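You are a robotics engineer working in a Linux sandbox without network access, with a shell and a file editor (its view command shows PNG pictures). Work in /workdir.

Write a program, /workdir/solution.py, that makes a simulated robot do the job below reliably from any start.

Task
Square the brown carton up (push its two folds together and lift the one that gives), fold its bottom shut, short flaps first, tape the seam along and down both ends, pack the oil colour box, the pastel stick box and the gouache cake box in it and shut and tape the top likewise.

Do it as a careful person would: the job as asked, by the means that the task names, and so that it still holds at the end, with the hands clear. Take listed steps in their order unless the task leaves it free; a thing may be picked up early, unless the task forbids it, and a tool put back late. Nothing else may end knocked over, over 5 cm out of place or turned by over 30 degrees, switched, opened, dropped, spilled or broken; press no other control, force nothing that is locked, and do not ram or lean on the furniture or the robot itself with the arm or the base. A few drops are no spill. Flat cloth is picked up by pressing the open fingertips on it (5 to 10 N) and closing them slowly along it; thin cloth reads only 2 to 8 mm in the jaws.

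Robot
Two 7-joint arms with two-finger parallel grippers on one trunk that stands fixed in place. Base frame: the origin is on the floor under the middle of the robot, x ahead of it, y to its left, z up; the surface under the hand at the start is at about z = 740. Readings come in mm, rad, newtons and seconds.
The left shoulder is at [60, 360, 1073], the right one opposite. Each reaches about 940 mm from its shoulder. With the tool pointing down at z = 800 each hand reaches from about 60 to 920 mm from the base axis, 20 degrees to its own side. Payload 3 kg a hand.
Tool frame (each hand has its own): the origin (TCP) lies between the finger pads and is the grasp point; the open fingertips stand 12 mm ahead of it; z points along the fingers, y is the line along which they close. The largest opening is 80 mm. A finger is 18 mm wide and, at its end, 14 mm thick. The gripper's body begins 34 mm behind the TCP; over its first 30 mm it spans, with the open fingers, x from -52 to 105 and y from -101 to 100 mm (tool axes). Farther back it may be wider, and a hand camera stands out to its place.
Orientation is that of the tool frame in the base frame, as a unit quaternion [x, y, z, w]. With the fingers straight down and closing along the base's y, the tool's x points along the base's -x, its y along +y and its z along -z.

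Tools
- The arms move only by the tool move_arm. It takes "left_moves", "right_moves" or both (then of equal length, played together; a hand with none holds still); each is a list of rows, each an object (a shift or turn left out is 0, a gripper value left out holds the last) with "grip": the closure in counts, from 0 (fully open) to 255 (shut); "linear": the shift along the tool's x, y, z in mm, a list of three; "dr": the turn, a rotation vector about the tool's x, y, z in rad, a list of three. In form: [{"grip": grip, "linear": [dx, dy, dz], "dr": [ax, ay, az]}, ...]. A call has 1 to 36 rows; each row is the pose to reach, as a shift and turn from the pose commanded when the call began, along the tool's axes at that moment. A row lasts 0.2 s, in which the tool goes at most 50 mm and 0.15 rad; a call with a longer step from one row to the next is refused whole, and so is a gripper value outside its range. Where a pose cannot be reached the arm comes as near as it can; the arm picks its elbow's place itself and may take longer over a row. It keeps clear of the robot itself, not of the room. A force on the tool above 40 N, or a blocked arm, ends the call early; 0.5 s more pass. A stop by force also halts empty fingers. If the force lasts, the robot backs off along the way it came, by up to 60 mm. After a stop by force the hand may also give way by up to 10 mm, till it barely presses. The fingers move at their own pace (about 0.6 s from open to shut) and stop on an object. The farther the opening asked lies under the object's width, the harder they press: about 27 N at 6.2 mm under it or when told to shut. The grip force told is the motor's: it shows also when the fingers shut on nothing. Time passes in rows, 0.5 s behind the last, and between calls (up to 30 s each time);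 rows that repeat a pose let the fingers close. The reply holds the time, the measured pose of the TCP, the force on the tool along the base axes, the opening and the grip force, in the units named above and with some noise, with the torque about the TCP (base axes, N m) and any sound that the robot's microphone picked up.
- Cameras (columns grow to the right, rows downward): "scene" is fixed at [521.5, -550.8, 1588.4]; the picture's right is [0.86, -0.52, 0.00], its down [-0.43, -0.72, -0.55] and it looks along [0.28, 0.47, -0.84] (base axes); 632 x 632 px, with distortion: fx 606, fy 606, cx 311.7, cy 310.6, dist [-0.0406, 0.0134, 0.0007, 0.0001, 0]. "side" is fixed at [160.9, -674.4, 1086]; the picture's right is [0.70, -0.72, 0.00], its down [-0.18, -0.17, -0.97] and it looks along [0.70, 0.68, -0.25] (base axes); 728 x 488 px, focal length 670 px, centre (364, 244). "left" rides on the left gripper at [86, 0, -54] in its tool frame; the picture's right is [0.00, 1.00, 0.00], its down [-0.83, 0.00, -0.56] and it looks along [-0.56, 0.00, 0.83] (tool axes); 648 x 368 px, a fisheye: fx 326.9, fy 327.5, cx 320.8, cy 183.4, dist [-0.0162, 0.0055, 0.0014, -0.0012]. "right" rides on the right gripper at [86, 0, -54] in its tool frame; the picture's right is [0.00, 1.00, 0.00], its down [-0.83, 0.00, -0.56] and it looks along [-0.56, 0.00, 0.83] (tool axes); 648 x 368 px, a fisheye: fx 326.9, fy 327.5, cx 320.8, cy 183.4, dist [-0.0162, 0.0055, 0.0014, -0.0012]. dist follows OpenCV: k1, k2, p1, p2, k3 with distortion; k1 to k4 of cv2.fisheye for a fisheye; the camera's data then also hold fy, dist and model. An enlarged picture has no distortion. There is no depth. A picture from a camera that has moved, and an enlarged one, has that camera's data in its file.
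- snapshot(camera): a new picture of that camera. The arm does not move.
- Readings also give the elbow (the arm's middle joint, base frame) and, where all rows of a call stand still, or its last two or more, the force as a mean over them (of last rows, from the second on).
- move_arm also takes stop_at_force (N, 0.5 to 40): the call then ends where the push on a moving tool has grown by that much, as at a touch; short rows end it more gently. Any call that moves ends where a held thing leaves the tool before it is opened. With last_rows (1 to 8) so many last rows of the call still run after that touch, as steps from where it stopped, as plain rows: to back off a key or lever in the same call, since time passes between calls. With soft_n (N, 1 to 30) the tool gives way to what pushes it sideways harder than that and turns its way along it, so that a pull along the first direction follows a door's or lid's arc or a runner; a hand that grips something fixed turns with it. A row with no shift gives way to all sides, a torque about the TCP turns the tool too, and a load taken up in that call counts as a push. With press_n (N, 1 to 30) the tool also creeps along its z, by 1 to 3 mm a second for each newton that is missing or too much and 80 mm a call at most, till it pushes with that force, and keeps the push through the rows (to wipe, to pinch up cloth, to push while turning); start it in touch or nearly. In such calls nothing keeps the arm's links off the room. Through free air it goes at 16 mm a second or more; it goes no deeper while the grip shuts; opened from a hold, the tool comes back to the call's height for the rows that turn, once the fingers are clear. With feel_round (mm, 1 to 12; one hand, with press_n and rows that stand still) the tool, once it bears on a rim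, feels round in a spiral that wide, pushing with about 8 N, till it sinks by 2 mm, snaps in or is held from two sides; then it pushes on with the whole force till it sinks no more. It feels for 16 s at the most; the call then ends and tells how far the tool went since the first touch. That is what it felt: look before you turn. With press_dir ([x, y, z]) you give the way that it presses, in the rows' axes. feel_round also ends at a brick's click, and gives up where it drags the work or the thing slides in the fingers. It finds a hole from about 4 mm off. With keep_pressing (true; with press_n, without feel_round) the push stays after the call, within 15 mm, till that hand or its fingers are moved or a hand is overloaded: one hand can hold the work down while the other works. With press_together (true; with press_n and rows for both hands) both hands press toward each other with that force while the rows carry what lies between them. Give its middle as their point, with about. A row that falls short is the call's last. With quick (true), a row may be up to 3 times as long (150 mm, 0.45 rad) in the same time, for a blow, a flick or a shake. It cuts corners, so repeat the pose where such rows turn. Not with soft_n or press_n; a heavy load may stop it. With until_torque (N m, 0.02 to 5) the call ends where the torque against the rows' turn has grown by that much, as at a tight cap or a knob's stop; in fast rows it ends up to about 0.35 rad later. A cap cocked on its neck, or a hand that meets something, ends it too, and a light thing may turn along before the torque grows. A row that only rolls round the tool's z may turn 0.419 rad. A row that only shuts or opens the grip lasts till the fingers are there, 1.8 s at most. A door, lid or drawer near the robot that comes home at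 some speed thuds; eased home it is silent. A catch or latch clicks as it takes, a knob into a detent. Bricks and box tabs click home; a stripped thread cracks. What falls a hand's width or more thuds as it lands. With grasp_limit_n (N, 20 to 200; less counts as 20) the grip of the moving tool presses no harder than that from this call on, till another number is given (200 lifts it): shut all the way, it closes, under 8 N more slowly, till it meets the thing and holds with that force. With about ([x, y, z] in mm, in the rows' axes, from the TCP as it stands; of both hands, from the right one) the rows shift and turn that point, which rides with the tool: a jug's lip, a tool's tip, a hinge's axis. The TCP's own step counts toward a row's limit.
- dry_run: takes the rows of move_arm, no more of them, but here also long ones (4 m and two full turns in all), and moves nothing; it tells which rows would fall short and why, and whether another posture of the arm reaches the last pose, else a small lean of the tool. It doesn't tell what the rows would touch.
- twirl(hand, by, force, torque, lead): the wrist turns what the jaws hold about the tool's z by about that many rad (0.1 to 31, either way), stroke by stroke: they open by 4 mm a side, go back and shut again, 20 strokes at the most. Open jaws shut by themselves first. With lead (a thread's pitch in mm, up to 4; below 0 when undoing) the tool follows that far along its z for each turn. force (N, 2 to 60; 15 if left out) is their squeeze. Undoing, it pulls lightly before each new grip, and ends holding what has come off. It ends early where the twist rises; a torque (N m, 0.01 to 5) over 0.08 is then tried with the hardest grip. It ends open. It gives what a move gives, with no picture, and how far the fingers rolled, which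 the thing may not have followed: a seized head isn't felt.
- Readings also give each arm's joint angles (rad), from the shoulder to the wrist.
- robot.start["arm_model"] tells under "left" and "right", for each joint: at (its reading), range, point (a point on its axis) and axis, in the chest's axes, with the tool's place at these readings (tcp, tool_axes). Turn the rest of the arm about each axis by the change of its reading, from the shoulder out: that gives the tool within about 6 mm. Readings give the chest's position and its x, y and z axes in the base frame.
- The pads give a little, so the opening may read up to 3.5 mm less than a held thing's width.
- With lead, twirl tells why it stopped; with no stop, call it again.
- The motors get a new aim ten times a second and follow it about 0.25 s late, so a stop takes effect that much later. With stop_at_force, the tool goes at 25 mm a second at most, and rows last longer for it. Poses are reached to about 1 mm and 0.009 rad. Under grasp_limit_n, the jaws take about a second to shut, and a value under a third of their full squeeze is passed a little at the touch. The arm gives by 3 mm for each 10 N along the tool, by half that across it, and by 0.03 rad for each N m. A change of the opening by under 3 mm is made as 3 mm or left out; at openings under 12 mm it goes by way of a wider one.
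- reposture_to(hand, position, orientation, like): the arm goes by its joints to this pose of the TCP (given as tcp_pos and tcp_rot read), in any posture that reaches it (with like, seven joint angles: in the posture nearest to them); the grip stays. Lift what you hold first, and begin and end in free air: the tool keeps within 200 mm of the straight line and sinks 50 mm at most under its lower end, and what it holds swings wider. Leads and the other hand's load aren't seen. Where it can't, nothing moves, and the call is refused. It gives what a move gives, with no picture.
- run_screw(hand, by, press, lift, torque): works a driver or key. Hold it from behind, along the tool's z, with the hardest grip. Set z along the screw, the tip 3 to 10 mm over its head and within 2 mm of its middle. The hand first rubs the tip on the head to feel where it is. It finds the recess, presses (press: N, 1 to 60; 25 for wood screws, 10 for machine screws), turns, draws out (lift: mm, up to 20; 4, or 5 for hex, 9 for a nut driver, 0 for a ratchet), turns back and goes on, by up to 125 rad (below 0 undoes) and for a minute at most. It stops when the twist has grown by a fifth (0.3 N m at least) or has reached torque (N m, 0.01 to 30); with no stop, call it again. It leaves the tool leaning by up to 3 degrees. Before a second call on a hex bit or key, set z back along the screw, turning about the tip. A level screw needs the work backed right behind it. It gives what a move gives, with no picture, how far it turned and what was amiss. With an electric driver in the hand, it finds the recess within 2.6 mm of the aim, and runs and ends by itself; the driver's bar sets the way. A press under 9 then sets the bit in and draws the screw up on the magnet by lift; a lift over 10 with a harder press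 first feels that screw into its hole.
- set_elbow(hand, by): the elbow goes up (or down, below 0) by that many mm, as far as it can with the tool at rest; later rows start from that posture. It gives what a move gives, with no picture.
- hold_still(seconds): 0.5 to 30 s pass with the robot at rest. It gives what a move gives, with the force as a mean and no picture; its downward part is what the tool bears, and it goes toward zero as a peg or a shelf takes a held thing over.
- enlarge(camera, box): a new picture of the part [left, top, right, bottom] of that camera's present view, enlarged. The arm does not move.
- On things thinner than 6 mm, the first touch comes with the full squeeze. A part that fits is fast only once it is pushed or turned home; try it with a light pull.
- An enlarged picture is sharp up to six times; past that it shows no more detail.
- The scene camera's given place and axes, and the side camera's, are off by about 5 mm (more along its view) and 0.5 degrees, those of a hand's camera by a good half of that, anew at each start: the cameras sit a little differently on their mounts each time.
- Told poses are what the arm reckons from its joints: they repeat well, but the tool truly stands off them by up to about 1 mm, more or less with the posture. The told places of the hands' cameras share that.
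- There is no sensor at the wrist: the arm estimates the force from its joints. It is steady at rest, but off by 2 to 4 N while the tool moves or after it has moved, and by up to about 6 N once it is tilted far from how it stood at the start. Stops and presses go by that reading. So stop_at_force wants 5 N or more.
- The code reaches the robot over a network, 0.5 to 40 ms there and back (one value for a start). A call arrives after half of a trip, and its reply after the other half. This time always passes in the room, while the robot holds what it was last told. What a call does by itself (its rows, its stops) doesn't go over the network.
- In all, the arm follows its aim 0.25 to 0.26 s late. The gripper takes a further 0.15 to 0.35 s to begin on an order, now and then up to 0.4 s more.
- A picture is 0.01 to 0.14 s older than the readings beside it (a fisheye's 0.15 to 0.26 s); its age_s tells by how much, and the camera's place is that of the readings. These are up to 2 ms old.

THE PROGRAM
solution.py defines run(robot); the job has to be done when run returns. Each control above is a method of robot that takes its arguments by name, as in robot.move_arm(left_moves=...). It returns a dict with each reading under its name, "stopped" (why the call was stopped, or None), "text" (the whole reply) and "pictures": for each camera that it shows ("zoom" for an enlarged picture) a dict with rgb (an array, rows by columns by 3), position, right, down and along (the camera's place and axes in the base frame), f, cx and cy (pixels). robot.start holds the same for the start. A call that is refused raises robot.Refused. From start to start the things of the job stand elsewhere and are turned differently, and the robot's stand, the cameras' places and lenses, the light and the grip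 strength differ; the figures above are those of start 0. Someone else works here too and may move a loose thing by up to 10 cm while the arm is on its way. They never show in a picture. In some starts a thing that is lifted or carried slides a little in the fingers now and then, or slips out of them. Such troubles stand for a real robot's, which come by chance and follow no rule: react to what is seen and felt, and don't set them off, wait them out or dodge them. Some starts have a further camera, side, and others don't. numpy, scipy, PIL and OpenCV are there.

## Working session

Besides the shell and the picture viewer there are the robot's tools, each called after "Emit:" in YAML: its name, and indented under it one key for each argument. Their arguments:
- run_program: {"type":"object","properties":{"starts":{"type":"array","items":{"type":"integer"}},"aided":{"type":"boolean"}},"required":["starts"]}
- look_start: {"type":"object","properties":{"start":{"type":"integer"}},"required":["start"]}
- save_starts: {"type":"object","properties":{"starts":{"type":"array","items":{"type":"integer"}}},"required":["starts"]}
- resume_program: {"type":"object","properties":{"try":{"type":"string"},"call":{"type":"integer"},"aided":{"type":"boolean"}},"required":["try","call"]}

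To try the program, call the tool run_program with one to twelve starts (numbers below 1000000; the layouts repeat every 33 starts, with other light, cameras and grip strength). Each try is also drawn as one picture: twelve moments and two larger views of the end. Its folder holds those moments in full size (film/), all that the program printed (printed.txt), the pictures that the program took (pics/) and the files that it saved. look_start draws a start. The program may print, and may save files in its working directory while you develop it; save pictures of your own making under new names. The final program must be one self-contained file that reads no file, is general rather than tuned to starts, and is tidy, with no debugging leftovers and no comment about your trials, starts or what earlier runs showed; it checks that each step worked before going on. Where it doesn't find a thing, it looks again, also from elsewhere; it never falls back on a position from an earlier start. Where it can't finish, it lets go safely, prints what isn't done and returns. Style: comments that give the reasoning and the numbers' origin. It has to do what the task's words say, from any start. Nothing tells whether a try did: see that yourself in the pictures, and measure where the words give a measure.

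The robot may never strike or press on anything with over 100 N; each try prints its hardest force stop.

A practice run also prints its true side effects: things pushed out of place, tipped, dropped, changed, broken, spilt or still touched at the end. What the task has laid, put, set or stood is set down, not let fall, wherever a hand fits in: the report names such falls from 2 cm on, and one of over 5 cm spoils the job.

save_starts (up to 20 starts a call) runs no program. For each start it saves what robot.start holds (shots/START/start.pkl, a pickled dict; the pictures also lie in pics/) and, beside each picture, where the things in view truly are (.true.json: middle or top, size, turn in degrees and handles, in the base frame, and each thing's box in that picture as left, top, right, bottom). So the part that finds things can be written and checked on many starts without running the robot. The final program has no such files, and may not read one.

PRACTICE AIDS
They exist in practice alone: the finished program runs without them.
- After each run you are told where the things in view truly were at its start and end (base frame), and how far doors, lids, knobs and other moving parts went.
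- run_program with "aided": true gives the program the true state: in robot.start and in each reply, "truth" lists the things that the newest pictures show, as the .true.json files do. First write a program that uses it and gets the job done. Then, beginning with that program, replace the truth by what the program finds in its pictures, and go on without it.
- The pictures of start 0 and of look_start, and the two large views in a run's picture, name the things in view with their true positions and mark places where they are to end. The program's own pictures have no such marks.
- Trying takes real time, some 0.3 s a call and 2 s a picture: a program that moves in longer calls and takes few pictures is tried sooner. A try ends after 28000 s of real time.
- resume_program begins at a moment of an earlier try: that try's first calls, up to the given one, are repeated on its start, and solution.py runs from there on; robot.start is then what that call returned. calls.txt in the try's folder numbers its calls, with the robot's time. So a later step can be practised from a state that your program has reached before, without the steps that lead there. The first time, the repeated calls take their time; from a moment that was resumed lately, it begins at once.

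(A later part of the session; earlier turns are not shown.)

Emit:
run_program:
  starts: [100,104,107,110,113,119]
  aided: true

```text
start 100: the program ran to its end; ended at 92 s after 67 calls; force stops 1, the hardest at 40 N; side effects: cp carton back is still touched; picture: runs/065_start100/film.png
truly, at the start (base frame, mm): brown carton middle [646.0, -214.0, 742.0], turned -109.0 degrees; oil colour box middle [681.0, 11.0, 755.0], turned 5.0 degrees; brown carton inside top [606.0, -200.0, 818.0], turned -109.0 degrees; pastel stick box middle [616.0, 128.0, 753.0], turned 62.0 degrees; gouache cake box middle [829.0, 65.0, 751.0], turned -12.0 degrees; brown carton back bottom flap middle [515.0, -327.0, 751.0], turned to 0.0 degrees (shut 90.0, open 0.0); brown carton right bottom flap middle [507.0, -362.0, 744.0], turned to -0.0 degrees (shut 90.0, open 0.0); brown carton back wall middle [596.0, -356.0, 751.0], turned to 178.0 degrees (shut 90.0, open 0.0); brown carton right wall middle [585.0, -389.0, 744.0], turned to 2.0 degrees (shut 90.0, open 0.0); brown carton front bottom flap middle [564.0, -186.0, 742.0], turned to 0.0 degrees (shut 90.0, open 0.0); brown carton left bottom flap middle [579.0, -154.0, 748.0], turned to 0.0 degrees (shut 90.0, open 0.0); brown carton back top flap middle [678.0, -384.0, 751.0], turned to 0.0 degrees (shut 90.0, open 0.0); brown carton left wall middle [657.0, -181.0, 748.0], turned to 2.0 degrees (shut 90.0, open 0.0); brown carton right top flap middle [663.0, -416.0, 744.0], turned to -0.0 degrees (shut 90.0, open 0.0); brown carton front top flap middle [727.0, -242.0, 742.0], turned to 0.0 degrees (shut 90.0, open 0.0); brown carton left top flap middle [735.0, -208.0, 748.0], turned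 to 0.0 degrees (shut 90.0, open 0.0)
truly, at the end (base frame, mm): brown carton middle [645.0, -214.0, 742.0], turned -109.0 degrees; oil colour box middle [677.0, 255.0, 755.0], turned 0.0 degrees; brown carton inside top [605.0, -200.0, 818.0], turned -109.0 degrees; pastel stick box middle [537.0, 254.0, 753.0], turned 0.0 degrees; gouache cake box middle [535.0, 405.0, 751.0], turned 0.0 degrees; brown carton back wall middle [596.0, -356.0, 751.0], turned to 178.0 degrees (shut 90.0, open 0.0); brown carton right wall middle [585.0, -389.0, 744.0], turned to 2.0 degrees (shut 90.0, open 0.0); brown carton left wall middle [657.0, -181.0, 748.0], turned to 2.0 degrees (shut 90.0, open 0.0); brown carton back bottom flap middle [515.0, -327.0, 751.0], turned to 0.0 degrees (shut 90.0, open 0.0); brown carton back top flap middle [678.0, -384.0, 751.0], turned to 0.0 degrees (shut 90.0, open 0.0); brown carton front bottom flap middle [564.0, -186.0, 742.0], turned to 0.0 degrees (shut 90.0, open 0.0); brown carton front top flap middle [727.0, -242.0, 742.0], turned to 0.0 degrees (shut 90.0, open 0.0); brown carton right bottom flap middle [507.0, -362.0, 744.0], turned to -0.0 degrees (shut 90.0, open 0.0); brown carton left bottom flap middle [579.0, -154.0, 748.0], turned to 0.0 degrees (shut 90.0, open 0.0); brown carton right top flap middle [663.0, -416.0, 744.0], turned to -0.0 degrees (shut 90.0, open 0.0); brown carton left top flap middle [735.0, -208.0, 748.0], turned to 0.0 degrees (shut 90.0, open 0.0)
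truly, parts that move: brown carton back bottom flap turns from 90 (shut) to 0 (open) degrees: 0 at the start, 0 to 0 on the way, 0 at the end; brown carton right bottom flap turns from 90 (shut) to 0 (open) degrees: -0 at the start, -0 to -0 on the way, -0 at the end; brown carton back wall turns from 90 (shut) to 0 (open) degrees: 178 at the start, 178 to 178 on the way, 178 at the end; brown carton right wall turns from 90 (shut) to 0 (open) degrees: 2 at the start, 2 to 2 on the way, 2 at the end; brown carton front bottom flap turns from 90 (shut) to 0 (open) degrees: 0 at the start, 0 to 0 on the way, 0 at the end; brown carton left bottom flap turns from 90 (shut) to 0 (open) degrees: 0 at the start, 0 to 0 on the way, 0 at the end; brown carton back top flap turns from 90 (shut) to 0 (open) degrees: 0 at the start, 0 to 0 on the way, 0 at the end; brown carton left wall turns from 90 (shut) to 0 (open) degrees: 2 at the start, 2 to 2 on the way, 2 at the end
Traceback (most recent call last):
  File "solution.py", line 1025, in lay_out_flat
    arms.go('right', (flat.origin + press, None), step=12)
    ~~~~~~~^^^^^^^^^^^^^^^^^^^^^^^^^^^^^^^^^^^^^^^^^^^^^^^
  File "solution.py", line 210, in go
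    return self.move({hand: way}, **options)
           ~~~~~~~~~^^^^^^^^^^^^^^^^^^^^^^^^
  File "solution.py", line 206, in move
    raise Trouble(stopped) if stopped else OutOfReach('a pose was out of reach')
<run_path>.Trouble: stopped in row 4 (right hand): the force on the tool passed its limit at 40 N (the readings are from after the stop); the commanded pose is now the measured one

start 104: the program ran to its end; ended at 126 s after 89 calls; force stops 1, the hardest at 48 N; side effects: cp carton back is still touched; cp carton left is still touched; picture: runs/065_start104/film.png
truly, at the start (base frame, mm): brown carton middle [650.0, -128.0, 742.0], turned -78.0 degrees; oil colour box middle [539.0, 123.0, 755.0], turned 127.0 degrees; brown carton inside top [608.0, -136.0, 818.0], turned -78.0 degrees; pastel stick box middle [676.0, 222.0, 753.0], turned -74.0 degrees; gouache cake box middle [747.0, 88.0, 751.0], turned -171.0 degrees; brown carton front bottom flap middle [565.0, -145.0, 742.0], turned to 0.0 degrees (shut 90.0, open 0.0); brown carton back bottom flap middle [595.0, -292.0, 751.0], turned to 0.0 degrees (shut 90.0, open 0.0); brown carton left bottom flap middle [562.0, -110.0, 748.0], turned to 0.0 degrees (shut 90.0, open 0.0); brown carton right bottom flap middle [606.0, -326.0, 744.0], turned to -0.0 degrees (shut 90.0, open 0.0); brown carton back wall middle [680.0, -275.0, 751.0], turned to 178.0 degrees (shut 90.0, open 0.0); brown carton left wall middle [643.0, -93.0, 748.0], turned to 2.0 degrees (shut 90.0, open 0.0); brown carton right wall middle [687.0, -309.0, 744.0], turned to 2.0 degrees (shut 90.0, open 0.0); brown carton left top flap middle [723.0, -77.0, 748.0], turned to 0.0 degrees (shut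 90.0, open 0.0); brown carton front top flap middle [734.0, -111.0, 742.0], turned to 0.0 degrees (shut 90.0, open 0.0); brown carton back top flap middle [764.0, -257.0, 751.0], turned to 0.0 degrees (shut 90.0, open 0.0); red tape gun middle [654.0, -466.0, 769.0], turned 10.0 degrees
truly, at the end (base frame, mm): brown carton middle [650.0, -128.0, 742.0], turned -78.0 degrees; oil colour box middle [539.0, 254.0, 755.0], turned 180.0 degrees; brown carton inside top [608.0, -136.0, 818.0], turned -78.0 degrees; pastel stick box middle [679.0, 255.0, 753.0], turned 0.0 degrees; gouache cake box middle [538.0, 356.0, 751.0], turned 180.0 degrees; brown carton back wall middle [680.0, -275.0, 751.0], turned to 178.0 degrees (shut 90.0, open 0.0); brown carton left wall middle [643.0, -93.0, 748.0], turned to 2.0 degrees (shut 90.0, open 0.0); brown carton right wall middle [687.0, -309.0, 744.0], turned to 2.0 degrees (shut 90.0, open 0.0); brown carton front top flap middle [734.0, -111.0, 742.0], turned to 0.0 degrees (shut 90.0, open 0.0); brown carton back top flap middle [764.0, -257.0, 751.0], turned to 0.0 degrees (shut 90.0, open 0.0); brown carton front bottom flap middle [565.0, -145.0, 742.0], turned to 0.0 degrees (shut 90.0, open 0.0); brown carton back bottom flap middle [595.0, -292.0, 751.0], turned to 0.0 degrees (shut 90.0, open 0.0); brown carton left top flap middle [723.0, -77.0, 748.0], turned to 0.0 degrees (shut 90.0, open 0.0); brown carton left bottom flap middle [562.0, -110.0, 748.0], turned to 0.0 degrees (shut 90.0, open 0.0); brown carton right top flap middle [767.0, -293.0, 744.0], turned to -0.0 degrees (shut 90.0, open 0.0); brown carton right bottom flap middle [606.0, -326.0, 744.0], turned to -0.0 degrees (shut 90.0, open 0.0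)
truly, parts that move: brown carton front bottom flap turns from 90 (shut) to 0 (open) degrees: 0 at the start, 0 to 0 on the way, 0 at the end; brown carton back bottom flap turns from 90 (shut) to 0 (open) degrees: 0 at the start, 0 to 0 on the way, 0 at the end; brown carton left bottom flap turns from 90 (shut) to 0 (open) degrees: 0 at the start, 0 to 0 on the way, 0 at the end; brown carton right bottom flap turns from 90 (shut) to 0 (open) degrees: -0 at the start, -0 to -0 on the way, -0 at the end; brown carton back wall turns from 90 (shut) to 0 (open) degrees: 178 at the start, 178 to 178 on the way, 178 at the end; brown carton left wall turns from 90 (shut) to 0 (open) degrees: 2 at the start, 2 to 2 on the way, 2 at the end; brown carton right wall turns from 90 (shut) to 0 (open) degrees: 2 at the start, 2 to 2 on the way, 2 at the end; brown carton left top flap turns from 90 (shut) to 0 (open) degrees: 0 at the start, 0 to 0 on the way, 0 at the end
Traceback (most recent call last):
  File "solution.py", line 1025, in lay_out_flat
    arms.go('right', (flat.origin + press, None), step=12)
    ~~~~~~~^^^^^^^^^^^^^^^^^^^^^^^^^^^^^^^^^^^^^^^^^^^^^^^
  File "solution.py", line 210, in go
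    return self.move({hand: way}, **options)
           ~~~~~~~~~^^^^^^^^^^^^^^^^^^^^^^^^
  File "solution.py", line 206, in move
    raise Trouble(stopped) if stopped else OutOfReach('a pose was out of reach')
<run_path>.Trouble: stopped in row 4 (right hand): the force on the tool passed its limit at 48 N (the readings are from after the stop); the commanded pose is now the measured one

start 107: the program ran to its end; ended at 91 s after 67 calls; force stops 1, the hardest at 51 N; side effects: cp carton back is still touched; cp carton left is still touched; picture: runs/065_start107/film.png
truly, at the start (base frame, mm): brown carton middle [712.0, -82.0, 742.0], turned -97.0 degrees; oil colour box middle [571.0, 147.0, 755.0], turned -160.0 degrees; brown carton inside top [670.0, -77.0, 818.0], turned -97.0 degrees; pastel stick box middle [812.0, 110.0, 753.0], turned -66.0 degrees; gouache cake box middle [739.0, 258.0, 751.0], turned 153.0 degrees; brown carton back bottom flap middle [607.0, -220.0, 751.0], turned to 0.0 degrees (shut 90.0, open 0.0); brown carton right bottom flap middle [606.0, -255.0, 744.0], turned to -0.0 degrees (shut 90.0, open 0.0); brown carton back wall middle [693.0, -231.0, 751.0], turned to 178.0 degrees (shut 90.0, open 0.0); brown carton front bottom flap middle [627.0, -71.0, 742.0], turned to 0.0 degrees (shut 90.0, open 0.0); brown carton right wall middle [688.0, -266.0, 744.0], turned to 2.0 degrees (shut 90.0, open 0.0); brown carton left bottom flap middle [635.0, -37.0, 748.0], turned to 0.0 degrees (shut 90.0, open 0.0); brown carton left wall middle [717.0, -47.0, 748.0], turned to 2.0 degrees (shut 90.0, open 0.0); brown carton back top flap middle [778.0, -242.0, 751.0], turned to 0.0 degrees (shut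 90.0, open 0.0); red tape gun middle [704.0, -416.0, 769.0], turned 10.0 degrees; brown carton front top flap middle [798.0, -93.0, 742.0], turned to 0.0 degrees (shut 90.0, open 0.0); brown carton left top flap middle [798.0, -58.0, 748.0], turned to 0.0 degrees (shut 90.0, open 0.0)
truly, at the end (base frame, mm): brown carton middle [712.0, -82.0, 742.0], turned -97.0 degrees; oil colour box middle [587.0, 255.0, 755.0], turned -180.0 degrees; brown carton inside top [671.0, -77.0, 818.0], turned -97.0 degrees; pastel stick box middle [708.0, 355.0, 753.0], turned 0.0 degrees; gouache cake box middle [731.0, 255.0, 751.0], turned -180.0 degrees; brown carton back wall middle [693.0, -231.0, 751.0], turned to 178.0 degrees (shut 90.0, open 0.0); brown carton left wall middle [717.0, -47.0, 748.0], turned to 2.0 degrees (shut 90.0, open 0.0); brown carton right wall middle [688.0, -266.0, 744.0], turned to 2.0 degrees (shut 90.0, open 0.0); brown carton back bottom flap middle [607.0, -219.0, 751.0], turned to 0.0 degrees (shut 90.0, open 0.0); brown carton front bottom flap middle [627.0, -71.0, 742.0], turned to 0.0 degrees (shut 90.0, open 0.0); brown carton back top flap middle [778.0, -242.0, 751.0], turned to 0.0 degrees (shut 90.0, open 0.0); brown carton front top flap middle [798.0, -93.0, 742.0], turned to 0.0 degrees (shut 90.0, open 0.0); brown carton left bottom flap middle [635.0, -37.0, 748.0], turned to 0.0 degrees (shut 90.0, open 0.0); brown carton right bottom flap middle [607.0, -255.0, 744.0], turned to -0.0 degrees (shut 90.0, open 0.0); brown carton left top flap middle [799.0, -58.0, 748.0], turned to 0.0 degrees (shut 90.0, open 0.0); red tape gun middle [704.0, -416.0, 769.0], turned 10.0 degrees
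truly, parts that move: brown carton back bottom flap turns from 90 (shut) to 0 (open) degrees: 0 at the start, 0 to 0 on the way, 0 at the end; brown carton right bottom flap turns from 90 (shut) to 0 (open) degrees: -0 at the start, -0 to -0 on the way, -0 at the end; brown carton back wall turns from 90 (shut) to 0 (open) degrees: 178 at the start, 178 to 178 on the way, 178 at the end; brown carton front bottom flap turns from 90 (shut) to 0 (open) degrees: 0 at the start, 0 to 0 on the way, 0 at the end; brown carton right wall turns from 90 (shut) to 0 (open) degrees: 2 at the start, 2 to 2 on the way, 2 at the end; brown carton left bottom flap turns from 90 (shut) to 0 (open) degrees: 0 at the start, 0 to 0 on the way, 0 at the end; brown carton left wall turns from 90 (shut) to 0 (open) degrees: 2 at the start, 2 to 2 on the way, 2 at the end; brown carton back top flap turns from 90 (shut) to 0 (open) degrees: 0 at the start, 0 to 0 on the way, 0 at the end
Traceback (most recent call last):
  File "solution.py", line 1025, in lay_out_flat
    arms.go('right', (flat.origin + press, None), step=12)
    ~~~~~~~^^^^^^^^^^^^^^^^^^^^^^^^^^^^^^^^^^^^^^^^^^^^^^^
  File "solution.py", line 210, in go
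    return self.move({hand: way}, **options)
           ~~~~~~~~~^^^^^^^^^^^^^^^^^^^^^^^^
  File "solution.py", line 206, in move
    raise Trouble(stopped) if stopped else OutOfReach('a pose was out of reach')
<run_path>.Trouble: stopped in row 4 (right hand): the force on the tool passed its limit at 51 N (the readings are from after the stop); the commanded pose is now the measured one

start 110: the program ran to its end; ended at 90 s after 67 calls; force stops 1, the hardest at 40 N; side effects: cp carton left is still touched; picture: runs/065_start110/film.png
truly, at the start (base frame, mm): brown carton middle [630.0, -76.0, 742.0], turned -60.0 degrees; oil colour box middle [583.0, 145.0, 755.0], turned 69.0 degrees; brown carton inside top [594.0, -97.0, 818.0], turned -60.0 degrees; pastel stick box middle [693.0, 139.0, 753.0], turned -93.0 degrees; gouache cake box middle [802.0, 117.0, 751.0], turned 103.0 degrees; brown carton back bottom flap middle [630.0, -249.0, 751.0], turned to 0.0 degrees (shut 90.0, open 0.0); brown carton right bottom flap middle [651.0, -277.0, 744.0], turned to -0.0 degrees (shut 90.0, open 0.0); brown carton back wall middle [705.0, -206.0, 751.0], turned to 178.0 degrees (shut 90.0, open 0.0); brown carton right wall middle [723.0, -236.0, 744.0], turned to 2.0 degrees (shut 90.0, open 0.0); brown carton back top flap middle [780.0, -162.0, 751.0], turned to 0.0 degrees (shut 90.0, open 0.0); brown carton right top flap middle [794.0, -195.0, 744.0], turned to -0.0 degrees (shut 90.0, open 0.0); brown carton front bottom flap middle [555.0, -119.0, 742.0], turned to 0.0 degrees (shut 90.0, open 0.0); red tape gun middle [704.0, -466.0, 769.0], turned 10.0 degrees; brown carton left bottom flap middle [541.0, -87.0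, 748.0], turned to 0.0 degrees (shut 90.0, open 0.0); brown carton left wall middle [613.0, -45.0, 748.0], turned to 2.0 degrees (shut 90.0, open 0.0); brown carton front top flap middle [705.0, -33.0, 742.0], turned to 0.0 degrees (shut 90.0, open 0.0)
truly, at the end (base frame, mm): brown carton middle [630.0, -76.0, 742.0], turned -60.0 degrees; oil colour box middle [588.0, 255.0, 755.0], turned 0.0 degrees; brown carton inside top [594.0, -97.0, 818.0], turned -60.0 degrees; pastel stick box middle [729.0, 255.0, 753.0], turned 180.0 degrees; gouache cake box middle [589.0, 355.0, 751.0], turned -180.0 degrees; brown carton back wall middle [705.0, -206.0, 751.0], turned to 178.0 degrees (shut 90.0, open 0.0); brown carton left wall middle [613.0, -45.0, 748.0], turned to 2.0 degrees (shut 90.0, open 0.0); brown carton right wall middle [723.0, -236.0, 744.0], turned to 2.0 degrees (shut 90.0, open 0.0); brown carton back bottom flap middle [630.0, -249.0, 751.0], turned to 0.0 degrees (shut 90.0, open 0.0); brown carton back top flap middle [780.0, -163.0, 751.0], turned to 0.0 degrees (shut 90.0, open 0.0); brown carton front bottom flap middle [555.0, -119.0, 742.0], turned to 0.0 degrees (shut 90.0, open 0.0); brown carton front top flap middle [705.0, -33.0, 742.0], turned to 0.0 degrees (shut 90.0, open 0.0); brown carton left bottom flap middle [541.0, -87.0, 748.0], turned to 0.0 degrees (shut 90.0, open 0.0); brown carton right bottom flap middle [651.0, -277.0, 744.0], turned to -0.0 degrees (shut 90.0, open 0.0); brown carton left top flap middle [684.0, -4.0, 748.0], turned to 0.0 degrees (shut 90.0, open 0.0); brown carton right top flap middle [794.0, -195.0, 744.0], turned to -0.0 degrees (shut 90.0, open 0.0)
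truly, parts that move: brown carton back bottom flap turns from 90 (shut) to 0 (open) degrees: 0 at the start, 0 to 0 on the way, 0 at the end; brown carton right bottom flap turns from 90 (shut) to 0 (open) degrees: -0 at the start, -0 to -0 on the way, -0 at the end; brown carton back wall turns from 90 (shut) to 0 (open) degrees: 178 at the start, 178 to 178 on the way, 178 at the end; brown carton right wall turns from 90 (shut) to 0 (open) degrees: 2 at the start, 2 to 2 on the way, 2 at the end; brown carton back top flap turns from 90 (shut) to 0 (open) degrees: 0 at the start, 0 to 0 on the way, 0 at the end; brown carton right top flap turns from 90 (shut) to 0 (open) degrees: -0 at the start, -0 to -0 on the way, -0 at the end; brown carton front bottom flap turns from 90 (shut) to 0 (open) degrees: 0 at the start, 0 to 0 on the way, 0 at the end; brown carton left bottom flap turns from 90 (shut) to 0 (open) degrees: 0 at the start, 0 to 0 on the way, 0 at the end
Traceback (most recent call last):
  File "solution.py", line 1025, in lay_out_flat
    arms.go('right', (flat.origin + press, None), step=12)
    ~~~~~~~^^^^^^^^^^^^^^^^^^^^^^^^^^^^^^^^^^^^^^^^^^^^^^^
  File "solution.py", line 210, in go
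    return self.move({hand: way}, **options)
           ~~~~~~~~~^^^^^^^^^^^^^^^^^^^^^^^^
  File "solution.py", line 206, in move
    raise Trouble(stopped) if stopped else OutOfReach('a pose was out of reach')
<run_path>.Trouble: stopped in row 4 (right hand): the force on the tool passed its limit at 40 N (the readings are from after the stop); the commanded pose is now the measured one

start 113: the program ran to its end; ended at 151 s after 106 calls; force stops 1, the hardest at 40 N; side effects: cp carton back is still touched; picture: runs/065_start113/film.png
truly, at the start (base frame, mm): brown carton middle [712.0, -216.0, 742.0], turned -86.0 degrees; oil colour box middle [726.0, 108.0, 755.0], turned -153.0 degrees; brown carton inside top [670.0, -219.0, 818.0], turned -86.0 degrees; pastel stick box middle [736.0, -27.0, 753.0], turned -96.0 degrees; gouache cake box middle [878.0, -162.0, 751.0], turned 97.0 degrees; brown carton back bottom flap middle [637.0, -372.0, 751.0], turned to 0.0 degrees (shut 90.0, open 0.0); brown carton right bottom flap middle [644.0, -407.0, 744.0], turned to -0.0 degrees (shut 90.0, open 0.0); brown carton back wall middle [723.0, -366.0, 751.0], turned to 178.0 degrees (shut 90.0, open 0.0); brown carton front bottom flap middle [626.0, -222.0, 742.0], turned to 0.0 degrees (shut 90.0, open 0.0); brown carton left bottom flap middle [628.0, -187.0, 748.0], turned to 0.0 degrees (shut 90.0, open 0.0); brown carton right wall middle [726.0, -401.0, 744.0], turned to 2.0 degrees (shut 90.0, open 0.0); brown carton left wall middle [710.0, -181.0, 748.0], turned to 2.0 degrees (shut 90.0, open 0.0); brown carton back top flap middle [809.0, -359.0, 751.0], turned to 0.0 degrees (shut 90.0, open 0.0); brown carton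 right top flap middle [808.0, -395.0, 744.0], turned to -0.0 degrees (shut 90.0, open 0.0); brown carton front top flap middle [799.0, -210.0, 742.0], turned to 0.0 degrees (shut 90.0, open 0.0); brown carton left top flap middle [792.0, -175.0, 748.0], turned to 0.0 degrees (shut 90.0, open 0.0)
truly, at the end (base frame, mm): brown carton middle [713.0, -216.0, 742.0], turned -86.0 degrees; oil colour box middle [636.0, 255.0, 755.0], turned -180.0 degrees; brown carton inside top [671.0, -219.0, 818.0], turned -86.0 degrees; pastel stick box middle [778.0, 255.0, 753.0], turned -180.0 degrees; gouache cake box middle [636.0, 354.0, 751.0], turned -180.0 degrees; brown carton back wall middle [723.0, -366.0, 751.0], turned to 178.0 degrees (shut 90.0, open 0.0); brown carton left wall middle [710.0, -181.0, 748.0], turned to 2.0 degrees (shut 90.0, open 0.0); brown carton right wall middle [726.0, -401.0, 744.0], turned to 2.0 degrees (shut 90.0, open 0.0); brown carton back bottom flap middle [637.0, -372.0, 751.0], turned to 0.0 degrees (shut 90.0, open 0.0); brown carton back top flap middle [809.0, -360.0, 751.0], turned to 0.0 degrees (shut 90.0, open 0.0); brown carton front bottom flap middle [627.0, -223.0, 742.0], turned to 0.0 degrees (shut 90.0, open 0.0); brown carton front top flap middle [799.0, -210.0, 742.0], turned to 0.0 degrees (shut 90.0, open 0.0); brown carton left bottom flap middle [628.0, -187.0, 748.0], turned to 0.0 degrees (shut 90.0, open 0.0); brown carton left top flap middle [792.0, -176.0, 748.0], turned to 0.0 degrees (shut 90.0, open 0.0); brown carton right bottom flap middle [644.0, -407.0, 744.0], turned to -0.0 degrees (shut 90.0, open 0.0); brown carton right top flap middle [808.0, -395.0, 744.0], turned to -0.0 degrees (shut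 90.0, open 0.0)
truly, parts that move: brown carton back bottom flap turns from 90 (shut) to 0 (open) degrees: 0 at the start, 0 to 0 on the way, 0 at the end; brown carton right bottom flap turns from 90 (shut) to 0 (open) degrees: -0 at the start, -0 to -0 on the way, -0 at the end; brown carton back wall turns from 90 (shut) to 0 (open) degrees: 178 at the start, 178 to 178 on the way, 178 at the end; brown carton front bottom flap turns from 90 (shut) to 0 (open) degrees: 0 at the start, 0 to 0 on the way, 0 at the end; brown carton left bottom flap turns from 90 (shut) to 0 (open) degrees: 0 at the start, 0 to 0 on the way, 0 at the end; brown carton right wall turns from 90 (shut) to 0 (open) degrees: 2 at the start, 2 to 2 on the way, 2 at the end; brown carton left wall turns from 90 (shut) to 0 (open) degrees: 2 at the start, 2 to 2 on the way, 2 at the end; brown carton back top flap turns from 90 (shut) to 0 (open) degrees: 0 at the start, 0 to 0 on the way, 0 at the end
Traceback (most recent call last):
  File "solution.py", line 1025, in lay_out_flat
    arms.go('right', (flat.origin + press, None), step=12)
    ~~~~~~~^^^^^^^^^^^^^^^^^^^^^^^^^^^^^^^^^^^^^^^^^^^^^^^
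  File "solution.py", line 210, in go
    return self.move({hand: way}, **options)
           ~~~~~~~~~^^^^^^^^^^^^^^^^^^^^^^^^
  File "solution.py", line 206, in move
    raise Trouble(stopped) if stopped else OutOfReach('a pose was out of reach')
<run_path>.Trouble: stopped in row 4 (right hand): the force on the tool passed its limit at 40 N (the readings are from after the stop); the commanded pose is now the measured one

start 119: the program ran to its end; ended at 102 s after 77 calls; force stops 1, the hardest at 40 N; side effects: cp carton back is still touched; picture: runs/065_start119/film.png
truly, at the start (base frame, mm): brown carton middle [673.0, -258.0, 742.0], turned -106.0 degrees; oil colour box middle [519.0, -57.0, 755.0], turned -106.0 degrees; brown carton inside top [632.0, -246.0, 818.0], turned -106.0 degrees; pastel stick box middle [618.0, -47.0, 753.0], turned -79.0 degrees; gouache cake box middle [748.0, -6.0, 751.0], turned 128.0 degrees; brown carton back bottom flap middle [549.0, -379.0, 751.0], turned to 0.0 degrees (shut 90.0, open 0.0); brown carton right bottom flap middle [543.0, -414.0, 744.0], turned to -0.0 degrees (shut 90.0, open 0.0); brown carton front bottom flap middle [590.0, -234.0, 742.0], turned to 0.0 degrees (shut 90.0, open 0.0); brown carton left bottom flap middle [603.0, -202.0, 748.0], turned to 0.0 degrees (shut 90.0, open 0.0); brown carton back wall middle [632.0, -402.0, 751.0], turned to 178.0 degrees (shut 90.0, open 0.0); brown carton right wall middle [623.0, -436.0, 744.0], turned to 2.0 degrees (shut 90.0, open 0.0); brown carton left wall middle [682.0, -224.0, 748.0], turned to 2.0 degrees (shut 90.0, open 0.0); brown carton back top flap middle [715.0, -425.0, 751.0], turned to 0.0 degrees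 (shut 90.0, open 0.0); brown carton right top flap middle [702.0, -458.0, 744.0], turned to -0.0 degrees (shut 90.0, open 0.0)
truly, at the end (base frame, mm): brown carton middle [673.0, -258.0, 742.0], turned -106.0 degrees; oil colour box middle [541.0, 255.0, 755.0], turned -180.0 degrees; brown carton inside top [632.0, -247.0, 818.0], turned -106.0 degrees; pastel stick box middle [679.0, 254.0, 753.0], turned 0.0 degrees; gouache cake box middle [661.0, 355.0, 751.0], turned 180.0 degrees; brown carton back wall middle [632.0, -402.0, 751.0], turned to 178.0 degrees (shut 90.0, open 0.0); brown carton left wall middle [683.0, -224.0, 748.0], turned to 2.0 degrees (shut 90.0, open 0.0); brown carton right wall middle [623.0, -436.0, 744.0], turned to 2.0 degrees (shut 90.0, open 0.0); brown carton front top flap middle [756.0, -282.0, 742.0], turned to 0.0 degrees (shut 90.0, open 0.0); brown carton back top flap middle [715.0, -426.0, 751.0], turned to 0.0 degrees (shut 90.0, open 0.0); brown carton front bottom flap middle [590.0, -235.0, 742.0], turned to 0.0 degrees (shut 90.0, open 0.0); brown carton back bottom flap middle [549.0, -379.0, 751.0], turned to 0.0 degrees (shut 90.0, open 0.0); brown carton left top flap middle [762.0, -247.0, 748.0], turned to 0.0 degrees (shut 90.0, open 0.0); brown carton left bottom flap middle [603.0, -202.0, 748.0], turned to 0.0 degrees (shut 90.0, open 0.0); brown carton right top flap middle [702.0, -459.0, 744.0], turned to -0.0 degrees (shut 90.0, open 0.0); brown carton right bottom flap middle [543.0, -414.0, 744.0], turned to -0.0 degrees (shut 90.0, open 0.0)
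truly, parts that move: brown carton back bottom flap turns from 90 (shut) to 0 (open) degrees: 0 at the start, 0 to 0 on the way, 0 at the end; brown carton right bottom flap turns from 90 (shut) to 0 (open) degrees: -0 at the start, -0 to -0 on the way, -0 at the end; brown carton front bottom flap turns from 90 (shut) to 0 (open) degrees: 0 at the start, 0 to 0 on the way, 0 at the end; brown carton left bottom flap turns from 90 (shut) to 0 (open) degrees: 0 at the start, 0 to 0 on the way, 0 at the end; brown carton back wall turns from 90 (shut) to 0 (open) degrees: 178 at the start, 178 to 178 on the way, 178 at the end; brown carton right wall turns from 90 (shut) to 0 (open) degrees: 2 at the start, 2 to 2 on the way, 2 at the end; brown carton left wall turns from 90 (shut) to 0 (open) degrees: 2 at the start, 2 to 2 on the way, 2 at the end; brown carton back top flap turns from 90 (shut) to 0 (open) degrees: 0 at the start, 0 to 0 on the way, 0 at the end
Traceback (most recent call last):
  File "solution.py", line 1025, in lay_out_flat
    arms.go('right', (flat.origin + press, None), step=12)
    ~~~~~~~^^^^^^^^^^^^^^^^^^^^^^^^^^^^^^^^^^^^^^^^^^^^^^^
  File "solution.py", line 210, in go
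    return self.move({hand: way}, **options)
           ~~~~~~~~~^^^^^^^^^^^^^^^^^^^^^^^^
  File "solution.py", line 206, in move
    raise Trouble(stopped) if stopped else OutOfReach('a pose was out of reach')
<run_path>.Trouble: stopped in row 4 (right hand): the force on the tool passed its limit at 40 N (the readings are from after the stop); the commanded pose is now the measured one
```

```bash
cd /workdir; for r in 065_start100 065_start107; do tail -4 runs/$r/log.txt | sed 's/  */ /g' | cut -c1-130; done; grep -m3 -A1 lay_out runs/063_start18/log.txt | sed 's/  */ /g' | cut -c1-110; grep -h -E '# [0-9]+ (survey|flat)' runs/065*/log.txt | sed 's/array//g; s/np.float64//g; s/  */ /g'; grep -h -E '# [0-9]+ box' runs/065*/log.txt | grep -o 'ERR.*' | tr -d '[]' | awk 'NF==4{n++; for(i=2;i<5;i++){s[i]+=$i*$i; a=$i<0?-$i:$i; if(a>m[i])m[i]=a}} END{print n; for(i=2;i<5;i++) print sqrt(s[i]/n), m[i]}'; grep -c "left the tool" runs/065*/log.txt; grep -h 'box\[[2-9]' runs/065*/log.txt
```

```text
88.0 shoot:717 L[ 500.2 380.1 1100.3]F[ 1.2 -0.4 -0.2]o80m41 R[ 484.8 -287.4 1079.8]F[0.9 1. 1.3]o80m37 C[ 646 -214 742] y-109.0 t
 # 8 flat[1] [ 619.8 -284.7 -19.3] ERR [-1.8 0.2 -0.3]
90.9 lay_out_flat:1022 R[ 619.6 -284.7 799.7]F[ 0.2 -1.7 -0.7]o80m53 C[ 646 -214 742] y-109.0 t0 phi2 b -0 0 0 0 t -0 0 0 0
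92.4 lay_out_flat:1025 R[ 619.7 -285. 765. ]F[ 0.7 0.7 -0.7]o80m54 C[ 645 -214 742] y-109.0 t0 phi2 b -0 0 0 0 t -0 0 0 0 stopped 
85.9 shoot:717 L[ 500.1 379.9 1100.2]F[ 2. 1.8 -0.8]o80m41 R[ 573.3 -156.5 1080.1]F[ 1.1 -0.6 0. ]o80m60 C[712 -82 742] y-97.0 t0 
 # 8 flat[1] [ 701.4 -156.5 -7.5] ERR [-1.4 -0. -0.5]
89.5 lay_out_flat:1022 R[ 700.8 -156. 799.9]F[ 2. -0.8 0.6]o80m58 C[712 -82 742] y-97.0 t0 phi2 b -0 0 0 0 t nan 0 0 0
91.0 lay_out_flat:1025 R[ 701.8 -156.8 765.6]F[0.5 0.1 2. ]o80m54 C[712 -82 742] y-97.0 t0 phi2 b -0 0 0 0 t nan 0 0 0 stopped in 
69.6 lay_out_flat:558 R[ 669.6 -259.6 800.2]F[-1.3 1.1 2.5]o80m65 C[ 598 -238 742] y-17.0 t0 phinan b nan 0 0 
70.9 lay_out_flat:561 R[ 670.2 -260.1 764.9]F[-5.4 -1.5 14. ]o80m60 C[ 599 -237 742] y-17.0 t0 phinan b nan 0 
78.4 lay_out_flat:564 R[660. -9.9 765.2]F[-6.8 -1. 13.7]o80m51 C[591 14 742] y-34.0 t0 phinan b nan 0 0 0 t -0
79.3 lay_out_flat:566 R[660.9 -11.7 818.5]F[-0.7 0.8 -0.7]o80m57 C[591 13 742] y-34.0 t0 phinan b nan 0 0 0 t 
 # 1 survey[6] (((452.0), (361.0)), [([ 0.3, -0.8, 2.4, 0.2, 0.2, -0. ]), ([ 1.9, 0.6, -0.2, -0.4, 0. , 0.4])]) ERR [([-7. , -2.7, -0.2]), ([ 0.1, -2.4, -0. ]), ([ 0.2, -2.7, -3.5]), ([-1.6, -4.2, 2. ])]
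 # 8 flat[1] [ 619.8 -284.7 -19.3] ERR [-1.8 0.2 -0.3]
 # 1 survey[6] (((452.0), (463.0)), [([-1. , 1.4, -2.9, 0.1, -0.2, 0.3]), ([ 2.6, 0.7, -2.2, -0.2, -0. , -0.2])]) ERR [([-1.3, 0.2, -0.6]), ([0.2, 1.7, 0. ]), ([-2.2, 2.3, -1. ]), ([-0.3, 0.8, -0.1])]
 # 12 flat[1] [ 664.6 -200.8 11.5] ERR [-1. 0.5 -0.5]
 # 1 survey[6] (((503.0), (514.0)), [([ 1.1, 1.5, -0.9, 0. , -0.1, 0.2]), ([ 1.6, -0.7, 3. , 0.2, 0.2, 0.1])]) ERR [([-0.1, 0.9, -0.5]), ([ 0.3, -0.2, 0.1]), ([-1.2, -0.6, 0.7]), ([-0.8, -1.1, 1. ])]
 # 8 flat[1] [ 701.4 -156.5 -7.5] ERR [-1.4 -0. -0.5]
 # 1 survey[6] (((503.0), (466.0)), [([ 0.3, -0.4, -0.8, -0. , 0. , 0.2]), ([ 2.9, 0.4, 4.6, -0. , -0.1, 0. ])]) ERR [([-0.3, 0.8, -0.9]), ([ 0.9, 1.1, -0.6]), ([ 0.1, -0.2, -0.7]), ([0.1, 0.1, 0.2])]
 # 8 flat[1] [ 667.3 -141.1 30. ] ERR [-0.2 -0.2 0. ]
 # 1 survey[6] (((551.0), (310.0)), [([-0.1, 1.8, 2.7, 0.1, -0.1, -0.1]), ([ 2.6, -1.6, 0.7, 0.2, -0.1, 0.1])]) ERR [([0.8, 0.3, 0.1]), ([ 1.3, 1.6, -1. ]), ([-0.2, -0.7, -0. ]), ([-3.2, -0.1, -0.5])]
 # 14 flat[1] [ 718.2 -290.3 4.5] ERR [0.9 0.5 0.5]
 # 1 survey[6] (((455.0), (316.0)), [([ 1.1, 2.8, -1.7, 0. , 0.1, -0.1]), ([ 1. , 1.9, -1.4, -0. , 0.1, -0.3])]) ERR [([-0.2, 0.1, 0.2]), ([ 0.1, -2.3, 3.1]), ([-0.9, -1.6, 0. ]), ([-1.2, -1.5, -1.1])]
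 # 10 flat[1] [ 653.9 -328.7 -15.6] ERR [1.6 1.4 0.4]
48
1.00737 2.9
0.866266 3.6
0.38676 1.
runs/065_start100/log.txt:0
runs/065_start104/log.txt:2
runs/065_start107/log.txt:0
runs/065_start110/log.txt:0
runs/065_start113/log.txt:1
runs/065_start119/log.txt:1
```

```bash
cd /workdir; for r in 065_start104 065_start113 065_start119; do echo $r; grep -B1 -A5 "left the tool" runs/$r/log.txt | sed 's/array//g; s/  */ /g; s/C\[.* t [^a-z]*\(nan[^a-z]*\)*//; s/R\[.*//; s/stopped in row/ROW/; s/the readings.*//' | cut -c1-150; done; grep -h "left the tool" runs/0[45]*/log.txt | grep -vE "crease|fold_long" | sed 's/  */ /g; s/C\[.* t [^a-z]*\(nan[^a-z]*\)*//' | cut -c1-150
```

```text
065_start104
33.4 pick:897 L[538.3 123.4 766.5]F[-0.8 0.4 -0.4]o51m47 
35.0 pick:901 L[538.9 123.5 816. ]F[-1.3 0.7 -2.1]o46m46 ROW 4 (left hand): the held thing left the tool; the commanded pose is now the measured one
36.0 pick:905 L[538.9 123.5 816.4]F[-0.8 0.1 -1.4]o72m46 
36.9 pick:906 L[538.1 124.6 866.2]F[-0.7 0.3 -2.1]o72m45 
37.9 shoot:717 L[538.3 124.5 866.4]F[-1.1 0.2 -1.8]o72m45 
 # 3 box[1] ('oil', ([538.6, 123.8, -53.4])) ERR [-0.4 0.8 -0.4]
39.3 pick:886 L[538.3 124.5 866.4]F[-1. 0.3 -1.9]o72m45 
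--
46.8 pick:901 L[538.4 123.8 817.8]F[-1.8 0.2 -4.8]o51m46 
48.2 shelve:937 L[538.1 165.1 817.6]F[-1.6 0.4 -0.9]o38m42 ROW 3 (left hand): the held thing left the tool; the commanded pose is now the measured one
49.6 shelve:944 L[537.7 165. 870.4]F[-0.5 0.7 -2.2]o80m42 
50.7 shoot:717 L[537.7 165. 870.3]F[-0.5 0.5 -2.1]o80m42 
 # 5 box[1] ('oil', ([537.9, 138.5, -47.5])) ERR [-0.1 1.5 -0.5]
52.6 pick:886 L[538.4 138.3 866.9]F[-0.8 2.8 -1.2]o73m44 
53.6 shoot:717 L[538.4 138.3 867. ]F[-0.4 2.7 -1.1]o73m44 
065_start113
32.9 pick:897 L[725.7 108.7 766.6]F[-0.7 -1.2 -1.3]o51m48 
34.2 pick:901 L[725.4 108. 814.8]F[-1.2 -1.9 -0.9]o28m54 ROW 4 (left hand): the held thing left the tool; the commanded pose is now the measured one
35.5 pick:905 L[725.5 108.1 814.7]F[-1.4 -2. -1. ]o72m54 
36.5 pick:906 L[725.2 107.7 866.5]F[-0.5 -2.1 -0.2]o72m59 
37.5 shoot:717 L[725.4 107.7 866.7]F[-0.4 -1.9 0.3]o72m59 
 # 3 box[1] ('oil', ([728.5, 109.3, 26.5])) ERR [ 2.5 1.3 -0.5]
38.8 pick:886 L[727.9 109.4 866.8]F[-1. -1.1 0.7]o72m58 
065_start119
51.7 pick:897 L[618.8 -46.8 763. ]F[ 2.1 -0.5 2.4]o50m51 
53.3 pick:901 L[619.1 -47.3 813.3]F[-0.6 -1.7 0.4]o38m57 ROW 4 (left hand): the held thing left the tool; the commanded pose is now the measured one
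54.5 pick:905 L[619.1 -47.2 813.3]F[-0.6 -1.6 0.5]o70m57 
55.4 pick:906 L[617.4 -46.7 862.3]F[ 0.1 -1.5 -0.4]o70m62 
56.4 shoot:717 L[617.7 -46.8 862.4]F[ 0.1 -1.3 -0.1]o70m62 
 # 5 box[1] ('pas', ([621. , -47.3, -82.3])) ERR [-0. -0.3 -0.3]
57.8 pick:886 L[620.8 -47.2 862.8]F[ 0.5 -0.6 -0.5]o70m61 
75.3 pick:430 L[776.9 129.6 812.4]F[ 1.1 -0.3 0.8]o38m45 stopped in row 4 (left hand): the held thing left the tool; the commanded pose is now the mea
337.7 return_gun:803 R[ 653.5 -492.6 791.3]F[-0.8 1.4 0.3]o0m63 stopped in row 18 (right hand): the held thing left the tool; the commanded pose is no
```

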